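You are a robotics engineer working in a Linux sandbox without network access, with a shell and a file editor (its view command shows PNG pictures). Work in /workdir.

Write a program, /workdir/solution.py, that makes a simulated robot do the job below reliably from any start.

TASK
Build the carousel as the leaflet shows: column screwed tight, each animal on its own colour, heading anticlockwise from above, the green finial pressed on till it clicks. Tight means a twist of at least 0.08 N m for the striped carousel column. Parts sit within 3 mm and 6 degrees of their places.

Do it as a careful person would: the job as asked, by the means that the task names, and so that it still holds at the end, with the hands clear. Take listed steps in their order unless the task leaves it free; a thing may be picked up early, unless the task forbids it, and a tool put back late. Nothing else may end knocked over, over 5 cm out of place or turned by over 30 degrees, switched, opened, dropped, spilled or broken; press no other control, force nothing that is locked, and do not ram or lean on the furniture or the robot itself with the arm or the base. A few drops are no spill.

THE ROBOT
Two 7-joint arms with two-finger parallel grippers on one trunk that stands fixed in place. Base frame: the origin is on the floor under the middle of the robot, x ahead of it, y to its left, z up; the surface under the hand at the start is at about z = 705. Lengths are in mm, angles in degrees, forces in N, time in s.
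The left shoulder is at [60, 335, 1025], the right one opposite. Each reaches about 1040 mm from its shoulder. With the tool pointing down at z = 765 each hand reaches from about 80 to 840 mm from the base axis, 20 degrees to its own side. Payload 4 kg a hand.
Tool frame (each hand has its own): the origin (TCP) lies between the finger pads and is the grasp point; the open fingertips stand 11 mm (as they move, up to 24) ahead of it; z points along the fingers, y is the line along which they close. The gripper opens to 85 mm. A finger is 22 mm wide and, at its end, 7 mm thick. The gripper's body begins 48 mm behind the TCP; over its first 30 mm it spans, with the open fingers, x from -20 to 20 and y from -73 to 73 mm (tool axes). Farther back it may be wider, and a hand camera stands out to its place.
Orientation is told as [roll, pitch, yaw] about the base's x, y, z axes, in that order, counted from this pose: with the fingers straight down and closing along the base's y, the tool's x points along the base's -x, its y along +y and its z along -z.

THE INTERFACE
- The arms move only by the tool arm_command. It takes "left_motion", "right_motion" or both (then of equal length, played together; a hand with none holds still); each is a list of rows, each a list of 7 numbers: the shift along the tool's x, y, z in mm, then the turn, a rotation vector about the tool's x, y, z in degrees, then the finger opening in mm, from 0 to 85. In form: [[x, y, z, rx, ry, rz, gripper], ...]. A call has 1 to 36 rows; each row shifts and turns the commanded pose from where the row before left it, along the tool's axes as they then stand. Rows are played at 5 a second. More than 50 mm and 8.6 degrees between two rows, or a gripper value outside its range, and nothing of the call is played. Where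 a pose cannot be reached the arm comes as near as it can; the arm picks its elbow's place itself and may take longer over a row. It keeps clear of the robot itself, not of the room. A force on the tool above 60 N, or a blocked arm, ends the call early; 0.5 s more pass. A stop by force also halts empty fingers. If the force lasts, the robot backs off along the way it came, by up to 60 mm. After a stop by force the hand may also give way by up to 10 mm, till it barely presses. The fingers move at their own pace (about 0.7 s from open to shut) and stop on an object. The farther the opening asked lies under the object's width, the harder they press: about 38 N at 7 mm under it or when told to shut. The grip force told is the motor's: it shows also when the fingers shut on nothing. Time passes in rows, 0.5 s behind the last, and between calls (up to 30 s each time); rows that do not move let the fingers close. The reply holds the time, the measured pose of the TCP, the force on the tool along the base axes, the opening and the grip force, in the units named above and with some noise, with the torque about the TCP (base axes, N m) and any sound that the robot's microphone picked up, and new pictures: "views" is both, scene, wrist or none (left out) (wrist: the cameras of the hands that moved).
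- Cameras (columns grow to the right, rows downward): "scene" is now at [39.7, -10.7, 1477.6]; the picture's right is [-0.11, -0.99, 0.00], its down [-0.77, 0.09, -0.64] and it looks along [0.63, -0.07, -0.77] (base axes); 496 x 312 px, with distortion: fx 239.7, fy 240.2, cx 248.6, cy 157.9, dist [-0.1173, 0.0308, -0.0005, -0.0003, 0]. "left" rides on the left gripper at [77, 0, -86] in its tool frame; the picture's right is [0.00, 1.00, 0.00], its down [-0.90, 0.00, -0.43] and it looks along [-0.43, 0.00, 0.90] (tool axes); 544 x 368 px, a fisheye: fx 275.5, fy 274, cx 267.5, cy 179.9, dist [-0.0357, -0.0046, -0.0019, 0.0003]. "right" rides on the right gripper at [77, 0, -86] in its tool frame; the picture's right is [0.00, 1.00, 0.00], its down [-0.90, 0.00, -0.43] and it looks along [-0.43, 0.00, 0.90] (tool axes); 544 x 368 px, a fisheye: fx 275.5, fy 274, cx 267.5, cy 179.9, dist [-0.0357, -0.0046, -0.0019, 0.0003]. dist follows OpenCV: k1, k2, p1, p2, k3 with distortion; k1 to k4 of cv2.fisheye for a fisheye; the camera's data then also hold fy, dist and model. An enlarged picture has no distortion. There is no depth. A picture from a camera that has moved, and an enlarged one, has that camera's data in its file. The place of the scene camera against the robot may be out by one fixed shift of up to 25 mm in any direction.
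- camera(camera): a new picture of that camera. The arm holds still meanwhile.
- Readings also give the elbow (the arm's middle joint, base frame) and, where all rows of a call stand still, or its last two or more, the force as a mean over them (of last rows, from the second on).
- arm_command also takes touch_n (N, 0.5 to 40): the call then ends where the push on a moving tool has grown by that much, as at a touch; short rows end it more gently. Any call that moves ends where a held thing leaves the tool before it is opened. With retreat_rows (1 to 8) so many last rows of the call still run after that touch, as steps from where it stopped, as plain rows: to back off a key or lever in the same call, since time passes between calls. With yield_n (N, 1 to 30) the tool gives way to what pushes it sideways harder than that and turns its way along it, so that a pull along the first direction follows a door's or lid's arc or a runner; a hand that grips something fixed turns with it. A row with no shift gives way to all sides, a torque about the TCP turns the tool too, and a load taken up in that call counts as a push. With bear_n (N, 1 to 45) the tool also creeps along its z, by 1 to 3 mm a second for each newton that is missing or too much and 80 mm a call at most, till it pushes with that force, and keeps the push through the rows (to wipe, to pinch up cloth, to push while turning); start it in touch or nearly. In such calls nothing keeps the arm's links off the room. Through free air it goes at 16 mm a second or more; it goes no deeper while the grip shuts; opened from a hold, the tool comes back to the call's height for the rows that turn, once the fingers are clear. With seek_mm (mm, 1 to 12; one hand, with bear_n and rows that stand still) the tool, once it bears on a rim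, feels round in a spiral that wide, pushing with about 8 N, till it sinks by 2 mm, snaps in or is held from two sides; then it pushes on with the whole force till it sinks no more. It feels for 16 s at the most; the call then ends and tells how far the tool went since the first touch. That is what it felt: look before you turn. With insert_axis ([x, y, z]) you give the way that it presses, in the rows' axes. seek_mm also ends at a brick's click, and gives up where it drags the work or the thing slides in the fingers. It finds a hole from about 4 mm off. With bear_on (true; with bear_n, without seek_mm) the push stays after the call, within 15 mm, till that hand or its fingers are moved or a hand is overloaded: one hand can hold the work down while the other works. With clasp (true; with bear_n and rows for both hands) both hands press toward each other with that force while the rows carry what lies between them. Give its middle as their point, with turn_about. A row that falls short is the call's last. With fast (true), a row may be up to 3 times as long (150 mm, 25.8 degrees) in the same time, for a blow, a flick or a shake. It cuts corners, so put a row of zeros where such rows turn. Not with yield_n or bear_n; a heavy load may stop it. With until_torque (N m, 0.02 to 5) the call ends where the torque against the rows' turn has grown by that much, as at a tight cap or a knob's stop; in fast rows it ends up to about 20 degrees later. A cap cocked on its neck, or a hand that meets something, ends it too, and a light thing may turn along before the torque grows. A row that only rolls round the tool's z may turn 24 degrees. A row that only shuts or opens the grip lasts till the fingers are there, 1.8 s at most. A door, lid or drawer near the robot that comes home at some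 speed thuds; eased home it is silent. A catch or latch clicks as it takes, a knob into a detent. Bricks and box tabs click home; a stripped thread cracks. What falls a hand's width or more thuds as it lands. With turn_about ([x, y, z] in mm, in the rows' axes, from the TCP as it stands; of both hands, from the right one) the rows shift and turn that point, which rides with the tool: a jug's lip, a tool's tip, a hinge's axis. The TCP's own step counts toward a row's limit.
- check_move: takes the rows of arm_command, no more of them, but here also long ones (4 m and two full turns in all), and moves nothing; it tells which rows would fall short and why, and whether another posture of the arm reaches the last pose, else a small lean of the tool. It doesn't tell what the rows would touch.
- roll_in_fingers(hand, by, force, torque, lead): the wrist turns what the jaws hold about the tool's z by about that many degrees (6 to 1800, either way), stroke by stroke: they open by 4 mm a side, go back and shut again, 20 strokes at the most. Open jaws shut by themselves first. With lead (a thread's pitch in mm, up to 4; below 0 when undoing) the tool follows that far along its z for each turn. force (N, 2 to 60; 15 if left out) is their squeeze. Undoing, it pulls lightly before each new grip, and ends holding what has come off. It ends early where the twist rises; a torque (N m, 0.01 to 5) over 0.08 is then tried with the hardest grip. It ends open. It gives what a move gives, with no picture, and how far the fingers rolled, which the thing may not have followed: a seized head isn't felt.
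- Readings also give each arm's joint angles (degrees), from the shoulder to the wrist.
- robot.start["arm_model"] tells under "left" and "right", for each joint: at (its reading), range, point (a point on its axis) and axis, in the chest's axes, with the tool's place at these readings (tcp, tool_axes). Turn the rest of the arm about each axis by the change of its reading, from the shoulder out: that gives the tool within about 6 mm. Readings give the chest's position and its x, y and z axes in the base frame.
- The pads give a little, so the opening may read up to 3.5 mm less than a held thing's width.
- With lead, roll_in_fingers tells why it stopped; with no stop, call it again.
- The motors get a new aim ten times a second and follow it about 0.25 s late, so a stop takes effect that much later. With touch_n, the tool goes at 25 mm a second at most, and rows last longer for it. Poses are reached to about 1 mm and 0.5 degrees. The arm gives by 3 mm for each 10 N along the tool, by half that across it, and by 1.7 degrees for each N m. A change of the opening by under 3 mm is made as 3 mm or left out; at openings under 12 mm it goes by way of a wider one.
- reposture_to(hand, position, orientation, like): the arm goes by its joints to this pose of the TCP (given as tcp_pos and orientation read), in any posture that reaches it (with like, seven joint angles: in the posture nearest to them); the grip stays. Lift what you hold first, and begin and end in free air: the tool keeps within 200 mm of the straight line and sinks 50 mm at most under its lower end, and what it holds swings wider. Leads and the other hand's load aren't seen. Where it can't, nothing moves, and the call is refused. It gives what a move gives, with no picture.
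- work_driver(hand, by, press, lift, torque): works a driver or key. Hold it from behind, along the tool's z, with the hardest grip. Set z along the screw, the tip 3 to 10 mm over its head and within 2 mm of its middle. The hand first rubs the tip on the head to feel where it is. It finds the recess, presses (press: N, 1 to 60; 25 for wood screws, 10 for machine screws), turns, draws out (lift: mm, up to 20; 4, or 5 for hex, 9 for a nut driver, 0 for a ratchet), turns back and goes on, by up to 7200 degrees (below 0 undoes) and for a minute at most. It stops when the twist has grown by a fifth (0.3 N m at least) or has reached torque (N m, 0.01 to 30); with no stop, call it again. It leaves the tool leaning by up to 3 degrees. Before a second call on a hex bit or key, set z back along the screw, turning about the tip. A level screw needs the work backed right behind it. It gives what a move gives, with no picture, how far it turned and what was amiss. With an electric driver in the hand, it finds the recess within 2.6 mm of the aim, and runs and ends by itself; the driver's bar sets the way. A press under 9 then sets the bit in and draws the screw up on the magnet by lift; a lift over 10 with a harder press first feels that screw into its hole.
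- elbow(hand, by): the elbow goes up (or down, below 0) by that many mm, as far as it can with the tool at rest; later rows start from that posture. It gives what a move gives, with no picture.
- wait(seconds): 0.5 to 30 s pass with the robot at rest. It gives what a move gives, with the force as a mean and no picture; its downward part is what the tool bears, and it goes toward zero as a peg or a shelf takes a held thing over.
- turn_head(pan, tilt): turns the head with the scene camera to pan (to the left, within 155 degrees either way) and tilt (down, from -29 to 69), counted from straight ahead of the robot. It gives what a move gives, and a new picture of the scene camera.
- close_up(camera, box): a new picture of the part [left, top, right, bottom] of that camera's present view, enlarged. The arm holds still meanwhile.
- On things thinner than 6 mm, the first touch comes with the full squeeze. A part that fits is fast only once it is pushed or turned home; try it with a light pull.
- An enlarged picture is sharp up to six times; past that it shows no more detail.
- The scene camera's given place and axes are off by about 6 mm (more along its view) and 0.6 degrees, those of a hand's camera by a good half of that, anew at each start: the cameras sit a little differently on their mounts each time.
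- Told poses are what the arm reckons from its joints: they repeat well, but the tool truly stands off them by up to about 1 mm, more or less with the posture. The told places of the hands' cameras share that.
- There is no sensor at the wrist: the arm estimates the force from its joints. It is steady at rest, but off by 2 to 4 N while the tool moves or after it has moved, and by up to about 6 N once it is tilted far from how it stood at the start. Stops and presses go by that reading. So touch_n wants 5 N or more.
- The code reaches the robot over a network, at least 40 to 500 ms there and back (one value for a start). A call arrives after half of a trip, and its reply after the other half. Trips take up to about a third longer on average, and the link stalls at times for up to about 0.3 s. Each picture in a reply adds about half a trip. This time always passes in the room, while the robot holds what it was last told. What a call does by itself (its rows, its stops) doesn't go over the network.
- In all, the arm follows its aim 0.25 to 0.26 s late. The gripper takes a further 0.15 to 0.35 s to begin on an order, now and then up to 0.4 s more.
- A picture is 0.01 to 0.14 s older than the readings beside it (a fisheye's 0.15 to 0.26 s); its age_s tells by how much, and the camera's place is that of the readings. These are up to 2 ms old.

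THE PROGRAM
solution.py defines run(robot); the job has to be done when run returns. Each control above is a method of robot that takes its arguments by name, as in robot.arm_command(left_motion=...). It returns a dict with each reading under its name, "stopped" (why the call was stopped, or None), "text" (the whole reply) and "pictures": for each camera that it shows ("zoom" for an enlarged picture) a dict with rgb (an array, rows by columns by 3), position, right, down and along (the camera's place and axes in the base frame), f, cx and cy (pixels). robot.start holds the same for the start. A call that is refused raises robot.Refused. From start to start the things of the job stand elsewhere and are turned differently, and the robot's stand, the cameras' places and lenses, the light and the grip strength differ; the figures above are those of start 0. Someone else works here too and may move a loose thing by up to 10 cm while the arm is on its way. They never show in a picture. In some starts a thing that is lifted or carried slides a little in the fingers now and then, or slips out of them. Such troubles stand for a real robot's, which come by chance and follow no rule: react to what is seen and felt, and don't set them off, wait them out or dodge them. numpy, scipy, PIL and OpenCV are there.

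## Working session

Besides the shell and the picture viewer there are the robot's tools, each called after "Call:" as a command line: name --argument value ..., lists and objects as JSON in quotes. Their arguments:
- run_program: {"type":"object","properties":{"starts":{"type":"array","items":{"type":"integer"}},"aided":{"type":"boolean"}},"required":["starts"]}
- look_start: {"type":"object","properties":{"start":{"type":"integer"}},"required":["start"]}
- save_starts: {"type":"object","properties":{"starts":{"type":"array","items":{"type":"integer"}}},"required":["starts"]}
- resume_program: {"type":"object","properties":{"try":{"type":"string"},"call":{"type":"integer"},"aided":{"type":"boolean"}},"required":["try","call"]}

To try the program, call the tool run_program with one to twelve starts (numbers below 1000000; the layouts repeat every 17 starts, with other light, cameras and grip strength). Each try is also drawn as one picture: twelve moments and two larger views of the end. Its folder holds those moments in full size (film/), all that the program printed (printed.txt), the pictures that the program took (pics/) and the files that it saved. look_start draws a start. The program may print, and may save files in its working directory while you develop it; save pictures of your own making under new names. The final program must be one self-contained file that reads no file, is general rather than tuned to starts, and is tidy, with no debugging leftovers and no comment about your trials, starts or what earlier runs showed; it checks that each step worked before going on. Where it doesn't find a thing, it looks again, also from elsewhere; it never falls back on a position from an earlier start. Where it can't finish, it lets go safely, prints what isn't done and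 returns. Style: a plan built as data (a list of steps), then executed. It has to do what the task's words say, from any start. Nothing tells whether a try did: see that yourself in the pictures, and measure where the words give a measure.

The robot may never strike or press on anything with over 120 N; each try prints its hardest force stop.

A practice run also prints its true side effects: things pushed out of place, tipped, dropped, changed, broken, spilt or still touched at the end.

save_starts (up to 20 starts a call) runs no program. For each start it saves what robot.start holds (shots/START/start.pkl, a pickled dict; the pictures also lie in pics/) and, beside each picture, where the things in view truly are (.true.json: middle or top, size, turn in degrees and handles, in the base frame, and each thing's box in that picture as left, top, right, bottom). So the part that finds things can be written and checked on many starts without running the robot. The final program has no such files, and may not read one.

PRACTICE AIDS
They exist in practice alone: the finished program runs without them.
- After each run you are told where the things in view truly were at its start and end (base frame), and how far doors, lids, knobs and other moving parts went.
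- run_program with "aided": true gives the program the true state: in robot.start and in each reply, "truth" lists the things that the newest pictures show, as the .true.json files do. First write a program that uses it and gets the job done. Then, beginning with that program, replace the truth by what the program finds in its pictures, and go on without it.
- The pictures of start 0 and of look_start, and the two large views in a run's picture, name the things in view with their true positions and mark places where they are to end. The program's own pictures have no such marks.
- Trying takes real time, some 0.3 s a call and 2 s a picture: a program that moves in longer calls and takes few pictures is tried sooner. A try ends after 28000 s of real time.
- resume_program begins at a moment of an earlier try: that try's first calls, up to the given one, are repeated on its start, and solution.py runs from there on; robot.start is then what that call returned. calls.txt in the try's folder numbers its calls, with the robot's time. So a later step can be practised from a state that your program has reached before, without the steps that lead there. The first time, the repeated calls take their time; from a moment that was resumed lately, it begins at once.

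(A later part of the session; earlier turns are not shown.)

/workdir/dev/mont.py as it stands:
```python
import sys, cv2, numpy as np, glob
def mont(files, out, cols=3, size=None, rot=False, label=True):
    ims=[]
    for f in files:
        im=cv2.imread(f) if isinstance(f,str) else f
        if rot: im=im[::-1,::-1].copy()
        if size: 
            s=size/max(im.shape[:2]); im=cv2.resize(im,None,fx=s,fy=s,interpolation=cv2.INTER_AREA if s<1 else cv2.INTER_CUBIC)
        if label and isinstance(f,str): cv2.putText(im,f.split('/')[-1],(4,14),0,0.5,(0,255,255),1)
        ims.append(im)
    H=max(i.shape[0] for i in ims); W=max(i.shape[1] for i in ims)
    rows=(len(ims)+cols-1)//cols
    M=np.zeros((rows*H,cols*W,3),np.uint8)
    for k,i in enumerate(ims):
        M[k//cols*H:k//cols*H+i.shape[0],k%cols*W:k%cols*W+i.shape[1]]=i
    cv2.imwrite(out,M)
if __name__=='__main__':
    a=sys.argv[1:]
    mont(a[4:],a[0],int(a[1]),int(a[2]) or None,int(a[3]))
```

View /workdir/tmp/m.png

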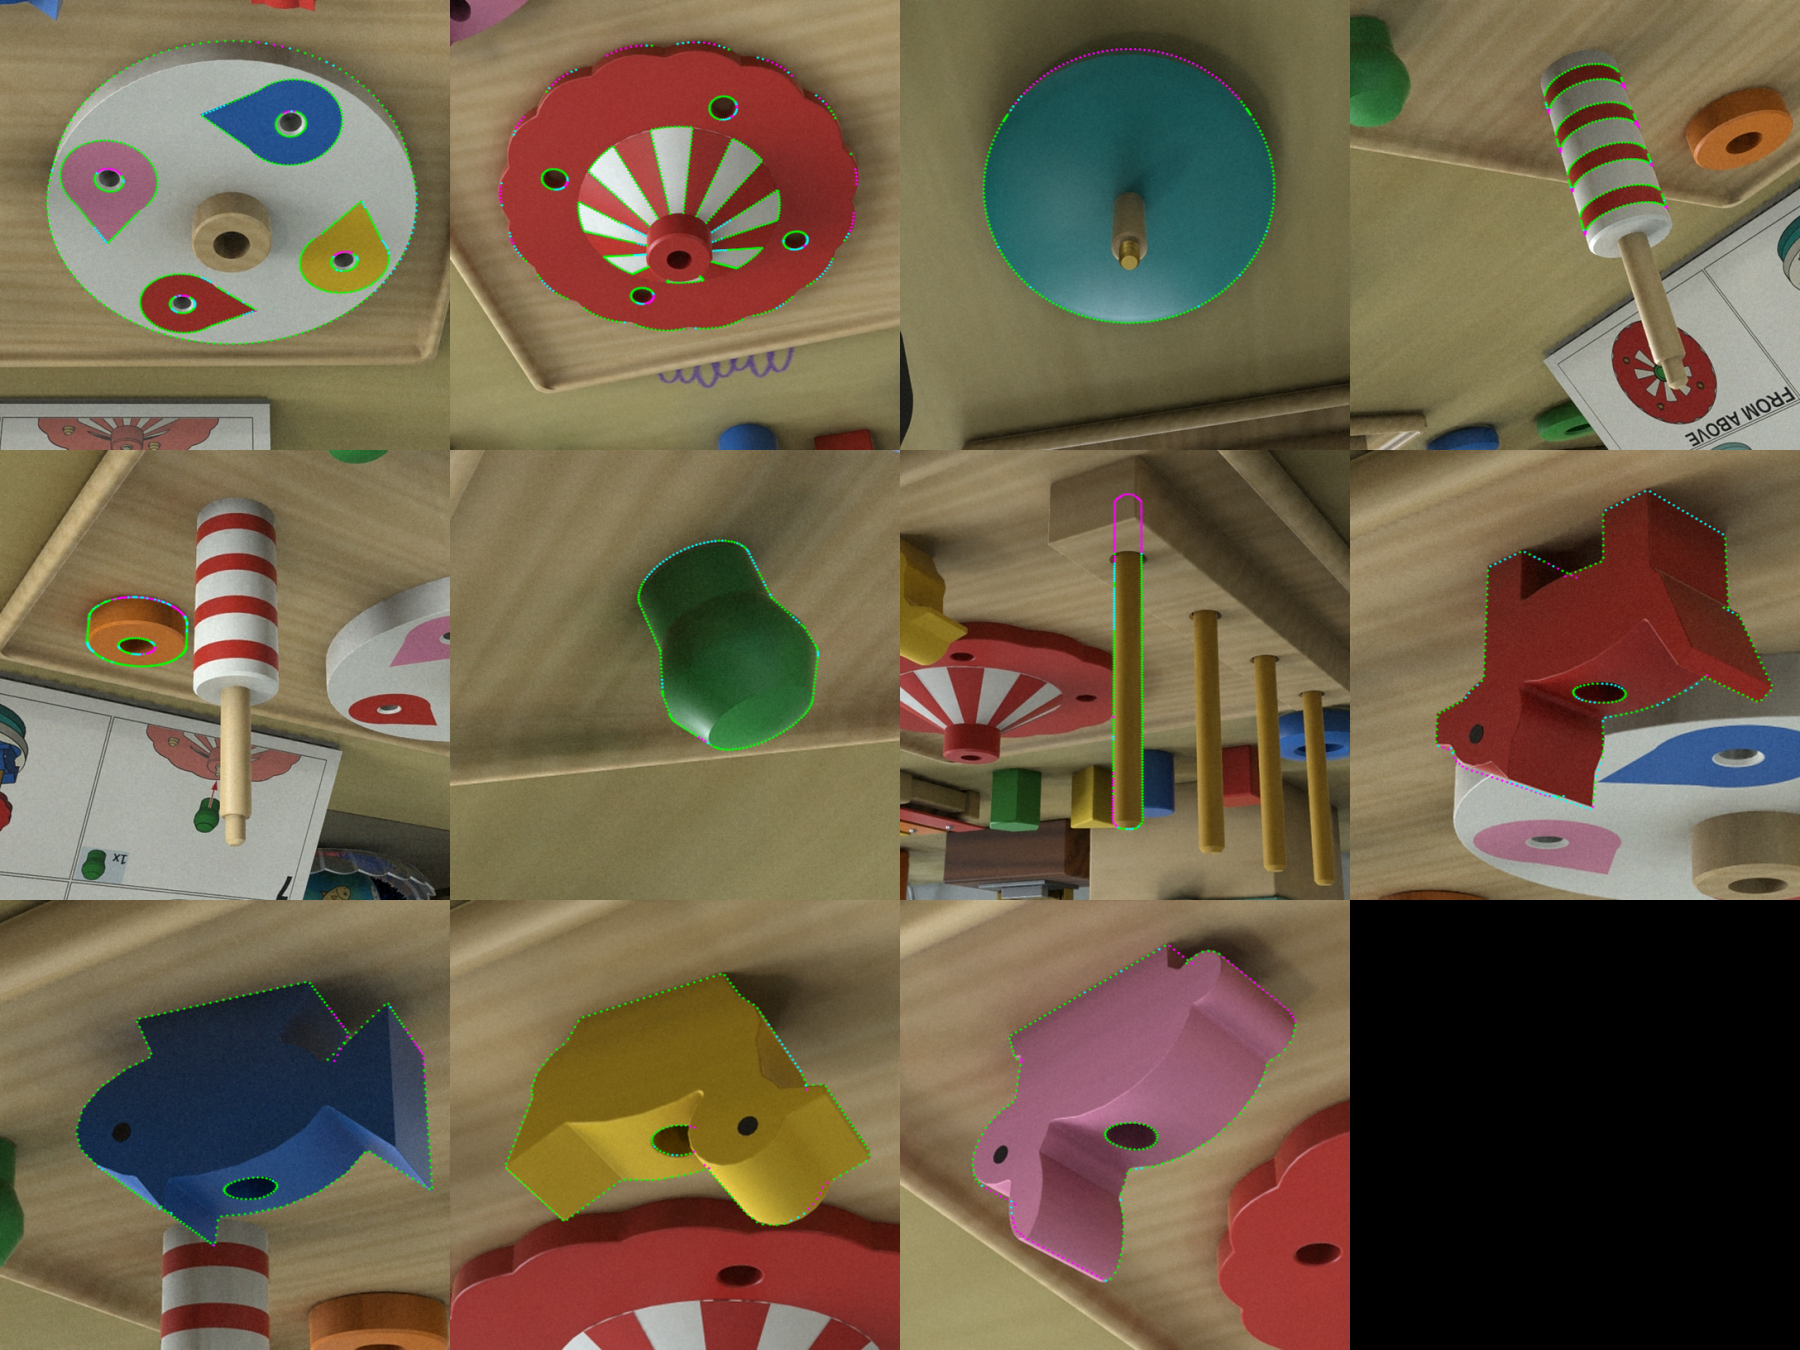

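```bash
cd /workdir && ls -la . dev runs && cat dev/a_geometry.py dev/b_shapes.py
```

```text
.:
total 40
drwxr-xr-x  8 agent agent 4096 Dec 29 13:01 .
drwxr-xr-x 22 root  root  4096 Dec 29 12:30 ..
drwxr-xr-x  2 agent agent 4096 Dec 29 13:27 dev
drwxr-xr-x  2 agent agent 4096 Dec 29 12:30 pics
drwxr-xr-x  7 agent agent 4096 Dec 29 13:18 runs
drwxr-xr-x 19 agent agent 4096 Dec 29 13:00 shots
-rw-r--r--  1 agent agent 5796 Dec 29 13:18 solution.py
drwxr-xr-x  3 agent agent 4096 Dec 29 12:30 start0
drwxr-xr-x  2 agent agent 4096 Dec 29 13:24 tmp

dev:
total 96
drwxr-xr-x 2 agent agent 4096 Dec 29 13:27 .
drwxr-xr-x 8 agent agent 4096 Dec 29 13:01 ..
-rw-r--r-- 1 agent agent 2221 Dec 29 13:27 a_geometry.py
-rw-r--r-- 1 agent agent 8560 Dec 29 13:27 b_shapes.py
-rw-r--r-- 1 agent agent 2439 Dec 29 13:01 base0.py
-rw-r--r-- 1 agent agent 3112 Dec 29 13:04 base1.py
-rw-r--r-- 1 agent agent 4400 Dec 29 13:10 base2.py
-rw-r--r-- 1 agent agent 8978 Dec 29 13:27 c_vision.py
-rw-r--r-- 1 agent agent 2494 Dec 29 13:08 cal0.py
-rw-r--r-- 1 agent agent 1413 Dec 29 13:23 cal1.py
-rw-r--r-- 1 agent agent 1172 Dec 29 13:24 cal2.py
-rw-r--r-- 1 agent agent 1542 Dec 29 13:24 geo.py
-rw-r--r-- 1 agent agent  865 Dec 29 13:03 mont.py
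-rw-r--r-- 1 agent agent 1484 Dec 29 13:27 prof0.py
-rw-r--r-- 1 agent agent 2012 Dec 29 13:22 t1.py
-rw-r--r-- 1 agent agent  691 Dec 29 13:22 t2.py
-rw-r--r-- 1 agent agent 1845 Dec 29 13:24 t3.py
-rw-r--r-- 1 agent agent 1440 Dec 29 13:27 t4.py
-rw-r--r-- 1 agent agent 1381 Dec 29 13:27 vt.py

runs:
total 28
drwxr-xr-x 7 agent agent 4096 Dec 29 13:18 .
drwxr-xr-x 8 agent agent 4096 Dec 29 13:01 ..
drwxr-xr-x 4 agent agent 4096 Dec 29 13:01 002_start16
drwxr-xr-x 4 agent agent 4096 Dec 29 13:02 003_start16
drwxr-xr-x 4 agent agent 4096 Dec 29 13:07 004_start16
drwxr-xr-x 4 agent agent 4096 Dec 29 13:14 005_start10
drwxr-xr-x 4 agent agent 4096 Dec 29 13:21 006_start4
"""Builds the toy carousel as its leaflet shows.

Every part is found by fitting a model of its edges to the hand cameras' pictures, taken with a grasp
chosen for reach and clearance, measured again in the fingers and then put on under a force guard.
Lengths are in mm, angles in degrees, forces in N.  Poses are 4 x 4 matrices in the base frame.
"""
from collections import namedtuple
from itertools import product

import cv2
import numpy as np
from scipy.spatial.transform import Rotation

# ------------------------------------------------------------------------------------------ geometry

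X, Y, Z = np.eye(3)
DOWN = np.diag([-1.0, 1.0, -1.0])  # the tool's axes with the fingers straight down
inv, norm = np.linalg.inv, np.linalg.norm


def rot(vector):
    return Rotation.from_rotvec(np.array(vector, float), degrees=True).as_matrix()


def rotvec(matrix):
    return Rotation.from_matrix(matrix).as_rotvec(degrees=True)


def frame(position=(0, 0, 0), axes=np.eye(3)):
    pose = np.eye(4)
    pose[:3, :3], pose[:3, 3] = axes, position
    return pose


def apply(pose, points):
    return np.asarray(points, float) @ pose[:3, :3].T + pose[:3, 3]


def shifted(pose, shift):
    return frame(shift) @ pose


def turned(pose, vector, pivot):
    return frame(pivot, rot(vector)) @ frame(-np.asarray(pivot, float)) @ pose


def unit(vectors):
    return vectors / (norm(vectors, axis=-1, keepdims=True) + 1e-12)


def wrap(angle, period=360):
    return (angle + period / 2) % period - period / 2


def bearing(vector):
    return np.degrees(np.arctan2(vector[1], vector[0]))


def radial(angle):
    angle = np.radians(angle)
    return np.stack([np.cos(angle), np.sin(angle), 0 * angle], -1)


def swing(start, end):
    """The rotation vector of the shortest turn that takes one direction to another."""
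    axis = np.cross(start, end)
    return unit(axis) * np.degrees(np.arctan2(norm(axis), start @ end))


def tilt(pose):
    return norm(swing(Z, pose[:3, 2]))


def heading(pose):
    """The turn about the vertical that is left of a pose once it is set upright."""
    return bearing(rot(swing(pose[:3, 2], Z)) @ pose[:3, 0])


def upright(position, yaw=0.0):
    return frame(position, rot(yaw * Z))


# -------------------------------------------------------------------------------------------- shapes

# Hue, its tolerance, and the saturations at which a colour begins to count and counts in full.
PAINTS = {
    'red': (1, 17, 0.35, 0.6), 'pink': (337, 22, 0.1, 0.27), 'orange': (24, 13, 0.55, 0.75),
    'yellow': (45, 15, 0.55, 0.75), 'gold': (41, 15, 0.45, 0.7), 'green': (115, 42, 0.2, 0.42),
    'teal': (172, 28, 0.15, 0.35), 'blue': (214, 24, 0.2, 0.42),
}
CHANNELS = list(PAINTS) + ['white', 'light']


def stroke(corners, spacing, closed=True):
    """Points along a line through corners, with their tangents."""
    corners = np.asarray(corners, float)
    points, tangents = [], []
    for a, b in zip(corners, np.roll(corners, -1, 0) if closed else corners[1:]):
        count = max(1, round(norm(b - a) / spacing))
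        points.append(a + np.outer((np.arange(count) + 0.5) / count, b - a))
        tangents.append(np.tile(unit(b - a), (count, 1)))
    return np.vstack(points), np.vstack(tangents)


def arc(centre, radius, start=0, end=360, spacing=1.5):
    count = max(8, round(abs(np.radians(end - start)) * radius / spacing))
    return np.asarray(centre, float) + radius * radial(np.linspace(start, end, count + 1))


class Shape:
    """A solid, turned about z or (given a width) cut out of a board, and the edges seen on it.

    The section is listed anticlockwise as (radius or x, z).  An edge sample holds its place, its tangent,
    the way to its coloured side, and the normals of the faces that meet there.
    """
    GRID, MARGIN = 0.25, 12

    def __init__(self, section, paint, width=None):
        self.section, self.paint, self.width = np.array(section, float), paint, width
        whole = self.section if width else np.vstack([self.section, self.section[::-1] * [-1, 1]])
        self.corner = whole.min(0) - self.MARGIN
        size = np.ceil((np.ptp(whole, axis=0) + 2 * self.MARGIN) / self.GRID).astype(int)
        solid = np.zeros(size[::-1], np.uint8)
        cv2.fillPoly(solid, [np.round((whole - self.corner) / self.GRID).astype(np.int32)], 1)
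        outer, inner = (cv2.distanceTransform(mask, cv2.DIST_L2, 5) for mask in (1 - solid, solid))
        self.field = (outer - inner) * self.GRID
        line = stroke(self.section, 3)[0]
        if width:
            self.skin = np.vstack([np.insert(line, 1, y, 1) for y in np.linspace(-width / 2, width / 2, 5)])
        else:
            self.skin = np.vstack([arc(z * Z, r, spacing=4) for r, z in line])
        self.centre = (self.skin.min(0) + self.skin.max(0)) / 2
        self.radius = norm(self.skin - self.centre, axis=1).max()
        self.edges, self.channels, self.drawn = np.zeros((0, 5, 3)), np.zeros(0, int), np.zeros(0, bool)

    def distance(self, points):
        """The signed distance from the solid, up to about MARGIN."""
        across = points[..., 0] if self.width else np.hypot(points[..., 0], points[..., 1])
        i, j = (np.clip(np.round((v - self.corner[k]) / self.GRID), 0, self.field.shape[1 - k] - 1).astype(int)
                for k, v in enumerate((across, points[..., 2])))
        return np.maximum(self.field[j, i], abs(points[..., 1]) - self.width / 2) if self.width else self.field[j, i]

    def add(self, channel, points, tangents, first, second=None):
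        """With two normals an edge counts where it is on the outline; with one it is drawn on that face."""
        inward = np.cross(first, tangents) if second is None else -(first + second)
        edges = np.stack(np.broadcast_arrays(points, tangents, unit(inward), first,
                                             first if second is None else second), -2).reshape(-1, 5, 3)
        self.edges = np.vstack([self.edges, edges])
        self.channels = np.append(self.channels, np.full(len(edges), CHANNELS.index(channel)))
        self.drawn = np.append(self.drawn, np.full(len(edges), second is None))

    def draw(self, channel, corners, normal=Z, spacing=1.5):
        """A line on a face, with the channel high on its left."""
        self.add(channel, *stroke(corners, spacing, closed=False), normal)
        return self

    def outline(self, channel=None, heights=(-1, 999), spacing=1.2):
        channel = channel or self.paint
        corners = np.insert(self.section, 1, 0, 1)
        sides = unit(np.roll(corners, -1, 0) - corners)
        normals = np.cross(Y, sides)
        for k, (corner, normal, before) in enumerate(zip(corners, normals, np.roll(normals, 1, 0))):
            points, tangents = stroke([corner, corners[(k + 1) % len(corners)]], spacing, closed=False)
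            keep = (points[:, 2] >= heights[0]) & (points[:, 2] <= heights[1])
            convex = before @ sides[k] < -1e-3 and heights[0] <= corner[2] <= heights[1]
            if self.width:
                for side in (-Y, Y):
                    self.add(channel, points + side * self.width / 2, tangents, side, normal)
                if convex:
                    ends = [corner - Y * self.width / 2, corner + Y * self.width / 2]
                    self.add(channel, *stroke(ends, spacing, closed=False), before, normal)
                continue
            for angle in np.arange(0, 360, 4) if abs(normal[0]) > 1e-3 and points[0, 0] > 0 else []:
                turn, back, on = (rot((angle + d) * Z) for d in (0, -2, 2))
                self.add(channel, points[keep] @ turn.T, tangents[keep] @ turn.T, back @ normal, on @ normal)
            if convex and corner[0] > 0:
                out = arc([0, 0, 0], corner[0], spacing=spacing)[:-1] / corner[0]
                self.add(channel, corner[0] * out + corner[2] * Z, np.cross(Z, out),
                         before[0] * out + before[2] * Z, normal[0] * out + normal[2] * Z)
        return self


def animal(section, paint):
    shape = Shape(section, paint, width=20).outline()
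    back = shape.skin[(abs(shape.skin[:, 0]) < 6) & (shape.skin[:, 1] == 0) & (shape.skin[:, 2] > 20)]
    back = back[np.argsort(back[:, 0])]
    bore = arc([0, 0, 0], 4.4, 360, 0, spacing=0.8)
    bore[:, 2] = np.interp(bore[:, 0], back[:, 0], back[:, 2])
    return shape.draw('light', bore)


def foot():
    return Shape([(0, 0), (62, 0), (66, 2), (66, 14), (20, 20), (7, 20), (7, 60), (6, 61), (4, 61), (4, 72), (0, 72)],
                 'teal').outline(heights=(1, 19), spacing=2)


def ring():
    shape = Shape([(7.4, 0), (19, 0), (20, 1), (20, 11), (19, 12), (7.4, 12)], 'orange').outline(spacing=0.8)
    return shape.draw('light', arc(12 * Z, 7.4, 360, 0, 0.8)).draw('light', arc(0 * Z, 7.4, spacing=0.8), -Z)


def platform():
    shape = Shape([(0, 0), (75, 0), (75, 14), (16, 14), (16, 28), (0, 28)], 'white').outline(heights=(0, 14), spacing=3)
    patch = np.vstack([arc([53, 0, 14], 19, 160, 420), [[61, 17.2, 14], [42.7, 32, 14], [36.5, 9.4, 14]]])
    for angle, paint in zip(range(0, 360, 90), PATCHES):
        turn = rot(angle * Z).T
        shape.draw(paint, patch @ turn).draw(paint, arc([53, 0, 14], 5.7, 360, 0, 1) @ turn)
    return shape


def column():
    shape = Shape([(0, 0), (13, 0), (13, 62), (12, 63), (4.5, 63), (4.5, 101), (3, 101), (3, 109), (0, 109)], 'red')
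    out = radial(np.arange(0, 360, 5))
    for low in 5 + 15 * np.arange(4):
        shape.outline(heights=(low + 0.5, low + 5.5), spacing=0.7)
        for height, way in ((low, 1), (low + 6, -1)):
            shape.add('red', 13 * out + height * Z, way * np.cross(Z, out), out)
    return shape


def canopy():
    shape = Shape([(0, 0), (74, 0), (74, 8), (42, 8), (13, 26), (13, 38), (0, 38)], 'red')
    angles = np.arange(0, 360, 1.5)
    rim, along = stroke((72 + 2 * abs(np.sin(np.radians(8 * angles))))[:, None] * radial(angles), 3)
    for face, height in ((-Z, 0), (Z, 8)):
        shape.add('red', rim + height * Z, along, face, np.cross(along, Z))
    for angle in range(0, 360, 45):
        white = [13 * radial(angle + 33.75) + 26 * Z, *arc(8 * Z, 42, angle + 33.75, angle + 11.25),
                 13 * radial(angle + 11.25) + 26 * Z]
        shape.draw('red', white, unit(18 * radial(angle + 22.5) + 29 * Z))
    for angle in range(0, 360, 90):
        shape.draw('light', arc(53 * radial(angle) + 8 * Z, 5.2, 360, 0, 0.8))
    return shape


def pole():
    return Shape([(0, 0), (2.6, 0), (4, 1.5), (4, 98.5), (2.6, 100), (0, 100)], 'gold').outline(spacing=0.8)


def finial():
    return Shape([(0, 0), (9, 0), (9, 9), (11.3, 16), (11.5, 19), (8, 25), (1.5, 27.2), (0, 27.2)],
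                 'green').outline(spacing=0.6)


PATCHES = ['red', 'yellow', 'blue', 'pink']  # anticlockwise round the platform
```

```bash
cd /workdir && cat dev/c_vision.py dev/vt.py dev/t4.py dev/prof0.py dev/base2.py
```

```text
# -------------------------------------------------------------------------------------------- vision

Fit = namedtuple('Fit', 'pose share count')  # share: the part of the visible edges that was found


class Shot:
    """A picture with its camera's pose; hidden(points) tells where other things are in the way."""

    def __init__(self, picture, camera, hidden=None):
        self.picture, self.camera, self.hidden = picture, camera, hidden
        self.rgb = cv2.GaussianBlur(picture['rgb'].astype(np.float32), (0, 0), 0.7)
        self.focal = np.array([picture['f'], picture.get('fy', picture['f'])])
        self.middle = np.array([picture['cx'], picture['cy']])
        self.size = np.array(self.rgb.shape[1::-1])
        self.maps = {}

    def project(self, points, camera=None):
        local = apply(inv(self.camera if camera is None else camera), points)
        off = norm(local[..., :2], axis=-1) + 1e-9
        if self.picture.get('model') == 'fisheye':
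            angle = np.arctan2(off, local[..., 2])
            spread = angle * np.polyval([*self.picture['dist'][::-1], 1], angle ** 2)
        else:
            spread = off / np.maximum(local[..., 2], 1e-3)
        return self.middle + self.focal * local[..., :2] * (spread / off)[..., None]

    def point(self, pixel, height):
        """Where the ray of a pixel meets a level plane."""
        flat = (np.asarray(pixel) - self.middle) / self.focal
        if self.picture.get('model') == 'fisheye':
            angles = np.linspace(0, 1.4, 200)
            spread = angles * np.polyval([*self.picture['dist'][::-1], 1], angles ** 2)
            flat = unit(flat) * np.tan(np.interp(norm(flat), spread, angles))
        ray = self.camera[:3, :3] @ [*flat, 1]
        return self.camera[:3, 3] + ray * (height - self.camera[2, 3]) / min(ray[2], -1e-3)

    def channel(self, name):
        if name not in self.maps:
            top = self.rgb.max(2)
            saturation = (top - self.rgb.min(2)) / (top + 5)
            if name == 'light':
                self.maps[name] = np.log(top + 10)
            elif name == 'white':
                self.maps[name] = np.clip((0.6 - saturation) * 3, 0, 1.5) * np.clip(top / 30 - 1, 0, 1)
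            else:
                hue, tolerance, low, high = PAINTS[name]
                off = abs(wrap(cv2.cvtColor(self.rgb, cv2.COLOR_RGB2HSV)[..., 0] - hue))
                self.maps[name] = (np.clip((saturation - low) / (high - low), 0, 1)
                                   * np.clip(2.5 * (1 - off / tolerance), 0, 1))
        return self.maps[name]

    def sample(self, channels, pixels):
        """Values at pixels (one row for each edge sample), each row in its own channel."""
        values = np.zeros(pixels.shape[:2], np.float32)
        for index in np.unique(channels):
            rows = channels == index
            values[rows] = remap(self.channel(CHANNELS[index]), pixels[rows])
        return values

    def edges(self, shape, pose, check=True):
        """The indices of the edge samples in view, their pixels, inward normals and pixels per mm."""
        eye = apply(inv(pose), self.camera[:3, 3])
        sight = unit(eye - shape.edges[:, 0])
        first, second = (np.einsum('ij,ij->i', sight, shape.edges[:, k]) for k in (3, 4))
        index = np.flatnonzero(np.where(shape.drawn, first > 0.15, first * second < 0))
        points, tangents, inward = (shape.edges[index, k] for k in range(3))
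        pixels, ahead, inside = (self.project(apply(pose, points + 0.1 * step)) for step in (0, tangents, inward))
        normals = unit(ahead - pixels) @ [[0, 1], [-1, 0]]
        normals *= np.sign(np.einsum('ij,ij->i', normals, inside - pixels))[:, None]
        scale = self.focal[0] / norm(eye - points, axis=1)
        keep = (abs(pixels - self.size / 2) < self.size / 2 - 5).all(1) & (norm(ahead - pixels, axis=1) > 0.025 * scale)
        if check:
            steps = np.arange(1.5, 2 * shape.radius, 2.0)[:, None, None] * sight[index]
            keep &= ~(shape.distance(points + steps) < -0.5).any(0)
            keep &= ~(shape.distance(points - steps) < -0.5).any(0) | shape.drawn[index]
            if self.hidden:
                keep &= ~self.hidden(apply(pose, points))
        return index[keep], pixels[keep], normals[keep], scale[keep]

    def seek(self, channels, pixels, normals, reach):
        """How far along its normal the picture's edge lies from each sample (pixels); nan where there is none."""
        steps = np.arange(-np.ceil(reach.max()) - 4, np.ceil(reach.max()) + 4.1, 0.5)
        lines = pixels[:, None] + steps[:, None] * normals[:, None]
        values = self.sample(channels, lines)
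        rise = np.pad(values[:, 8:] - values[:, :-8], ((0, 0), (4, 4)))
        rise *= abs(steps) <= reach[:, None]
        best = np.clip(np.argmax(rise * (1 - 0.3 * abs(steps) / reach[:, None]), 1), 7, len(steps) - 8)
        rows = np.arange(len(best))
        colours = remap(self.rgb, lines[rows[:, None], best[:, None] + np.arange(-7, 8)])
        change = colours[:, -3:].mean(1) - colours[:, :3].mean(1)
        slope = np.maximum(np.einsum('ijk,ik->ij', np.diff(colours, axis=1), change), 0) ** 2 + 1e-9
        found = steps[best] + slope @ (np.arange(14) - 6.5) * 0.5 / slope.sum(1)
        return np.where(rise[rows, best] > 0.27, found, np.nan)


def remap(image, pixels):
    return cv2.remap(image, pixels.astype(np.float32), None, cv2.INTER_LINEAR, borderMode=cv2.BORDER_REPLICATE)


def nudged(pose, change, pivot):
    return shifted(turned(pose, change[3:6], pivot), change[:3])


def fit(shape, shots, guess, spread, reach=4.0, mount=None):
    """Refines a pose by the edges in the shots.

    spread: how far the guess may be out, along and about the base's axes.  Given a mount, the camera's
    place on the hand is refined too: mount is changed in place, and the shots' cameras with it.
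    """
    spread = np.array([*spread, *([5, 5, 5, 0.5, 0.5, 0.5] if mount is not None else [])], float)
    pivot, change = apply(guess, shape.centre), np.zeros(len(spread))
    cameras = [shot.camera for shot in shots]

    def state(change):
        shift = np.eye(4) if mount is None else frame(change[6:9], rot(change[9:]))
        return nudged(guess, change, pivot), shift

    for width in [reach] * 2 + [max(reach * 0.6 ** k, 0.8) for k in range(1, 6)]:
        pose, shift = state(change)
        trials = [state(change + 0.01 * step) for step in np.eye(len(change))]
        slopes, misses, total = [np.zeros((0, len(change)))], [np.zeros(0)], 0
        for shot, camera in zip(shots, cameras):
            shot.camera = camera @ shift
            index, pixels, normals, scale = shot.edges(shape, pose)
            total += len(index)
            if len(index):
                miss = shot.seek(shape.channels[index], pixels, normals, np.maximum(width * scale, 2.0)) / scale
                moved = np.array([shot.project(apply(p, shape.edges[index, 0]), camera @ s) for p, s in trials])
                slope = np.einsum('kij,ij->ik', moved - pixels, normals) / 0.01 / scale[:, None]
                slopes.append(slope[np.isfinite(miss)])
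                misses.append(miss[np.isfinite(miss)])
        slope, miss = np.vstack(slopes), np.concatenate(misses)
        step = np.zeros(len(change))
        for _ in range(4):
            weight = 4 / (1 + ((miss - slope @ step) / (0.3 * width)) ** 2) ** 2
            step = np.linalg.solve(slope.T * weight @ slope + np.diag(spread ** -2.0),
                                   slope.T * weight @ miss - change / spread ** 2)
        change += step
    pose, shift = state(change)
    for shot, camera in zip(shots, cameras):
        shot.camera = camera @ shift
    if mount is not None:
        mount[:] = mount @ shift
    count = int((abs(miss - slope @ step) < 0.5).sum())
    return Fit(pose, count / max(total, 1), count)


def search(shape, shot, poses, shifts, blur=2.5, keep=4):
    """The few poses, out of each of poses moved by each of shifts, whose edges suit the picture best."""
    ranked = []
    for pose in poses:
        index, pixels, normals, scale = shot.edges(shape, pose, check=False)
        pick = np.arange(len(index))[::1 + len(index) // 250]
        if len(pick) < 10:
            continue
        centre = apply(pose, shape.centre)
        moves = shot.project(centre + shifts) - shot.project(centre)
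        inner, outer = (shot.sample(shape.channels[index[pick]],
                                    (pixels + way * blur * scale[:, None] * normals)[pick, None] + moves)
                        for way in (1, -1))
        scores = np.clip(inner - outer, -1, 1).mean(0)
        ranked.append((scores.max(), shifted(pose, shifts[scores.argmax()])))
    return [pose for _, pose in sorted(ranked, key=lambda entry: -entry[0])[:keep]]


def grid(reach, step, first=X, second=Y):
    steps = np.arange(-reach, reach + 0.1, step)
    return np.array([a * first + b * second for a, b in product(steps, steps)])


import sys, glob, pickle, time; sys.path.insert(0,'/workdir/dev')
for f in ('a_geometry','b_shapes','c_vision'): exec(open(f'/workdir/dev/{f}.py').read())
from mont import mont
np.set_printoptions(precision=2, suppress=True, linewidth=170)
def NN(side): return frame([76.7,0,-86.9 if side=='left' else -85.5],np.array([[0,1,0],[-.9028,0,-.43],[-.43,0,.9028]]).T)
MOUNT={'004':[-3.96,4.19,7.42,.35,-.18,.24],'005':[-3.41,0.75,3.5,-0.03,0.04,-0.4],'006':[-2.55,1.76,1.55,.07,.15,-.43]}
def shot_of(f):
    p=pickle.load(open(f,'rb')); d=MOUNT[f.split('/')[-2][:3]]
    T=p['tool'] if 'tool' in p else frame(p['tcp'],p['R'])
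    return Shot(p,T@NN(p.get('side','left'))@frame(d[:3],rot(d[3:])))
def overlay(shot,items,s=1,gain=1.3):
    im=cv2.resize(np.clip(shot.picture['rgb'][:,:,::-1]*gain,0,255).astype(np.uint8),None,fx=s,fy=s,interpolation=cv2.INTER_CUBIC)
    for shape,pose in items:
        index,pixels,normals,scale=shot.edges(shape,pose)
        if not len(index): continue
        miss=shot.seek(shape.channels[index],pixels,normals,np.maximum(.8*scale,2))/scale
        for u,m in zip(pixels,miss):
            c=(0,255,0) if abs(m)<.25 else (255,255,0) if abs(m)<.5 else (255,0,255)
            cv2.circle(im,tuple(int(v) for v in ((u+.5)*s-.5)*16),14,c,-1,cv2.LINE_AA,4)
    return im
def show(T): return f'{T[:3,3]} yaw {heading(T):.2f} tilt {swing(Z,T[:3,2])[:2]}'
from vt import *
from prof0 import PROF
A='runs/005_start10/'; B='runs/006_start4/'
t=time.time()
cases=[('platform',platform(),glob.glob(A+'Lplat?.pkl'),[749,250,711],-24),('canopy',canopy(),glob.glob(B+'Rcan?.pkl'),[771,-484,711],-33),
('foot',foot(),glob.glob(B+'Rfoot?.pkl'),[731,-154,705],0),('column',column(),glob.glob(A+'column[012].pkl'),[721,99,711],0),
('ring',ring(),[A+'ring0.pkl',A+'column2.pkl'],[801,100,711],0),('finial',finial(),glob.glob(A+'finial?.pkl'),[646,90,711],0),('pole',pole(),[B+'pole3.pkl',B+'pole0.pkl'],[662,-337,711],0),
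('dog',animal(PROF['dog'],'red'),glob.glob(A+'dog?.pkl'),[631,283,711],-81),('fish',animal(PROF['fish'],'blue'),glob.glob(A+'fish?.pkl'),[635,168,711],-101),
('duck',animal(PROF['duck'],'yellow'),glob.glob(B+'duck?.pkl'),[651,-427,711],87),('rabbit',animal(PROF['rabbit'],'pink'),glob.glob(B+'rabbit?.pkl'),[656,-528,711],-78)]
print('build',time.time()-t)
if __name__=='__main__':
  ims=[]
  for n,sh,fs,p,yaw in cases:
    shots=[shot_of(f) for f in sorted(fs)]; t=time.time()
    r=fit(sh,shots,upright(p,yaw),[5,5,5,3,3,5]); print(n,len(sh.edges),show(r.pose),round(r.share,2),r.count,round(time.time()-t,2))
    for s in shots:
        q=fit(sh,[s],r.pose,[5,5,5,3,3,5],1.5); print('     ',q.pose[:3,3]-r.pose[:3,3],rotvec(q.pose[:3,:3]@r.pose[:3,:3].T),round(q.share,2),q.count)
    ims.append(overlay(shots[1 if len(shots)>2 else 0],[(sh,r.pose)]))
  mont(ims,'tmp/m.png',4,450)
import numpy as np
def cv(px,x0,y0,hole,dz):
    return [(round((a-x0)/12-33-hole,2),round(48-(b-y0)/12-dz,2)) for a,b in px]
PROF={
'dog':cv([(147,574),(264,574),(264,463),(360,467),(420,464),(494,453),(494,574),(600,574),(600,313),(640,298),(660,284),(743,275),(743,205),(697,191),(680,155),(650,131),(610,120),(565,119),(518,70),(510,135),(488,185),(488,266),(400,255),(330,253),(240,266),(160,298),(85,186),(51,205),(121,381),(147,402)],0,0,-.8,.17),
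'fish':cv([(1010,573),(1391,573),(1352,479),(1410,463),(1470,433),(1510,390),(1522,343),(1510,302),(1470,258),(1430,234),(1382,220),(1320,143),(1312,207),(1245,203),(1165,207),(1090,226),(1030,256),(982,301),(853,192),(853,490),(982,389),(1028,431),(1078,458)],792,0,0,.25),
'duck':cv([(205,1184),(540,1184),(578,1108),(610,1072),(621,1032),(610,990),(619,902),(655,860),(741,839),(741,818),(645,785),(625,750),(595,726),(550,716),(505,730),(475,765),(465,815),(478,865),(497,908),(430,895),(360,890),(270,897),(188,920),(50,850),(102,1010),(97,1032),(107,1072),(145,1113),(175,1130)],0,612,-1.2,.33),
'rabbit':cv([(979,1177),(1430,1177),(1408,1108),(1386,1100),(1395,1040),(1400,990),(1440,984),(1480,966),(1510,930),(1521,888),(1510,845),(1480,810),(1440,795),(1396,792),(1394,720),(1378,670),(1350,641),(1325,660),(1310,710),(1308,770),(1318,830),(1295,888),(1220,866),(1140,858),(1060,868),(990,900),(940,945),(920,988),(885,992),(858,1015),(846,1050),(858,1085),(885,1105),(915,1107),(950,1092),(979,1118)],792,612,-.5,.9)}
import numpy as np, cv2, pickle, time
from scipy.spatial.transform import Rotation as Rot
np.set_printoptions(precision=2, suppress=True, linewidth=170)
DOWN = np.diag([-1., 1., -1.])
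CAM = np.array([77., 0, -86]); LOOK = np.array([-0.4278, 0, 0.9039])
def rot(v): return Rot.from_rotvec(np.asarray(v, float), degrees=True).as_matrix()
def rotvec(R): return Rot.from_matrix(R).as_rotvec(degrees=True)
def frame(p, R=np.eye(3)):
    T = np.eye(4); T[:3, :3] = R; T[:3, 3] = p; return T
inv = np.linalg.inv
def ypr(yaw, pitch=0): return rot([0, 0, yaw]) @ rot([0, pitch, 0]) @ DOWN
def wrap(a): return (a + 180) % 360 - 180
def split(R):
    z = R[:, 2]; ax = np.cross([0, 0, -1.], z); s = np.linalg.norm(ax)
    lean = ax / s * np.degrees(np.arctan2(s, -z[2])) if s > 1e-9 else np.zeros(3)
    Y = rot(lean).T @ R @ DOWN
    return lean, np.degrees(np.arctan2(Y[1, 0], Y[0, 0]))
class Arm:
    def __init__(s, robot, side):
        s.robot, s.side = robot, side; s.sign = 1 if side == 'left' else -1
        s.shoulder = np.array([60, 335. * s.sign, 1025]); s.read(robot.start); s.aim = s.pose.copy(); s.gap = min(85., s.opening)
    def read(s, r):
        s.last = r; g = lambda k: r[f'{s.side}_{k}']
        s.pose = frame(g('tcp_pos'), Rot.from_euler('xyz', g('orientation'), degrees=True).as_matrix() @ DOWN)
        s.opening = g('opening'); s.force = np.array(g('contact_force')); s.torque = np.array(g('ft_torque')); s.joints = np.array(g('joint angles'))
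        return r
    def bearing(s, T):
        w = T[:3, 3] - 309.5 * T[:3, 2] - s.shoulder
        return np.degrees(np.arctan2(w[1], w[0]))
    def reach(s, T): return np.linalg.norm(T[:3, 3] - 309.5 * T[:3, 2] - s.shoulder)
    def roll7(s, T):
        return wrap(180 - s.sign * (split(T[:3, :3])[1] - s.bearing(T)) - 20) + 20
    def rows(s, A, B, gap, q7, step=45., turn=None):
        (la, ya), (lb, yb) = split(A[:3, :3]), split(B[:3, :3])
        dy = wrap(yb - ya)
        if turn is None:
            guess = q7 - s.sign * (dy - (s.bearing(B) - s.bearing(A)))
            dy -= s.sign * 360 * np.round((s.roll7(B) - guess) / 360)
        else: dy = turn
        d = B[:3, 3] - A[:3, 3]
        n = int(max(1, np.ceil(np.linalg.norm(d) / step), np.ceil(np.hypot(dy, np.linalg.norm(lb - la)) / 8.2)))
        Ts = [frame(A[:3, 3] + d * t, rot(la + (lb - la) * t) @ rot([0, 0, ya + dy * t]) @ DOWN) for t in np.linspace(0, 1, n + 1)]
        out = []
        for a, b in zip(Ts, Ts[1:]):
            D = inv(a) @ b; out.append([float(x) for x in [*D[:3, 3], *rotvec(D[:3, :3]), gap]])
        return out
    def play(s, rows, **kw):
        for i in range(0, len(rows), 36):
            r = s.read(s.robot.arm_command(**{s.side + '_motion': rows[i:i + 36]}, **kw))
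            if r['stopped']: break
        return r
    def move(s, T, gap=None, still=0, step=45., turn=None, quiet=False, **kw):
        if gap is not None: s.gap = gap
        r = s.play(s.rows(s.aim, T, s.gap, s.joints[6], step, turn) + [[0] * 6 + [s.gap]] * still, **kw)
        e, a = s.pose[:3, 3] - T[:3, 3], rotvec(s.pose[:3, :3] @ T[:3, :3].T)
        ok = not r['stopped'] and np.linalg.norm(e) < 3 and np.linalg.norm(a) < 1.5
        s.aim = T.copy() if ok else s.pose.copy()
        if not quiet: print(s.side, 'move', T[:3, 3], 'err', e, a, 'F', s.force, 'M', s.torque, 'open', s.opening, 'q', s.joints, r['stopped'], '' if ok else 'SHORT', s.notes())
        return ok
    def notes(s):
        keys = ('left_', 'right_', 'clock', 'chest', 'head pan', 'left joints allow', 'right joints allow')
        return [l for l in s.last['text'].split('\n') if not l.startswith(keys)]
    def grip(s, gap):
        s.gap = gap; s.play([[0] * 6 + [gap]]); print(s.side, 'grip', gap, s.opening, s.last[s.side + '_grip_force'], 'F', s.force, s.notes())
    def view(s, P, dist, R):
        return s.move(frame(np.array(P, float) - R @ (CAM + LOOK * dist), R), still=2)
    def shot(s, name, half=None, c=(267.5, 180)):
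        if half: pic = s.robot.close_up(camera=s.side, box=[float(x) for x in (c[0]-half, c[1]-half, c[0]+half, c[1]+half)])['pictures']['zoom']
        else: pic = s.robot.camera(camera=s.side)['pictures'][s.side]
        pic = dict(pic); pic['tool'] = s.pose.copy(); pic['side'] = s.side; pic['opening'] = s.opening
        cv2.imwrite(name + '.png', pic['rgb'][:, :, ::-1]); pickle.dump(pic, open(name + '.pkl', 'wb'))
        return pic
```

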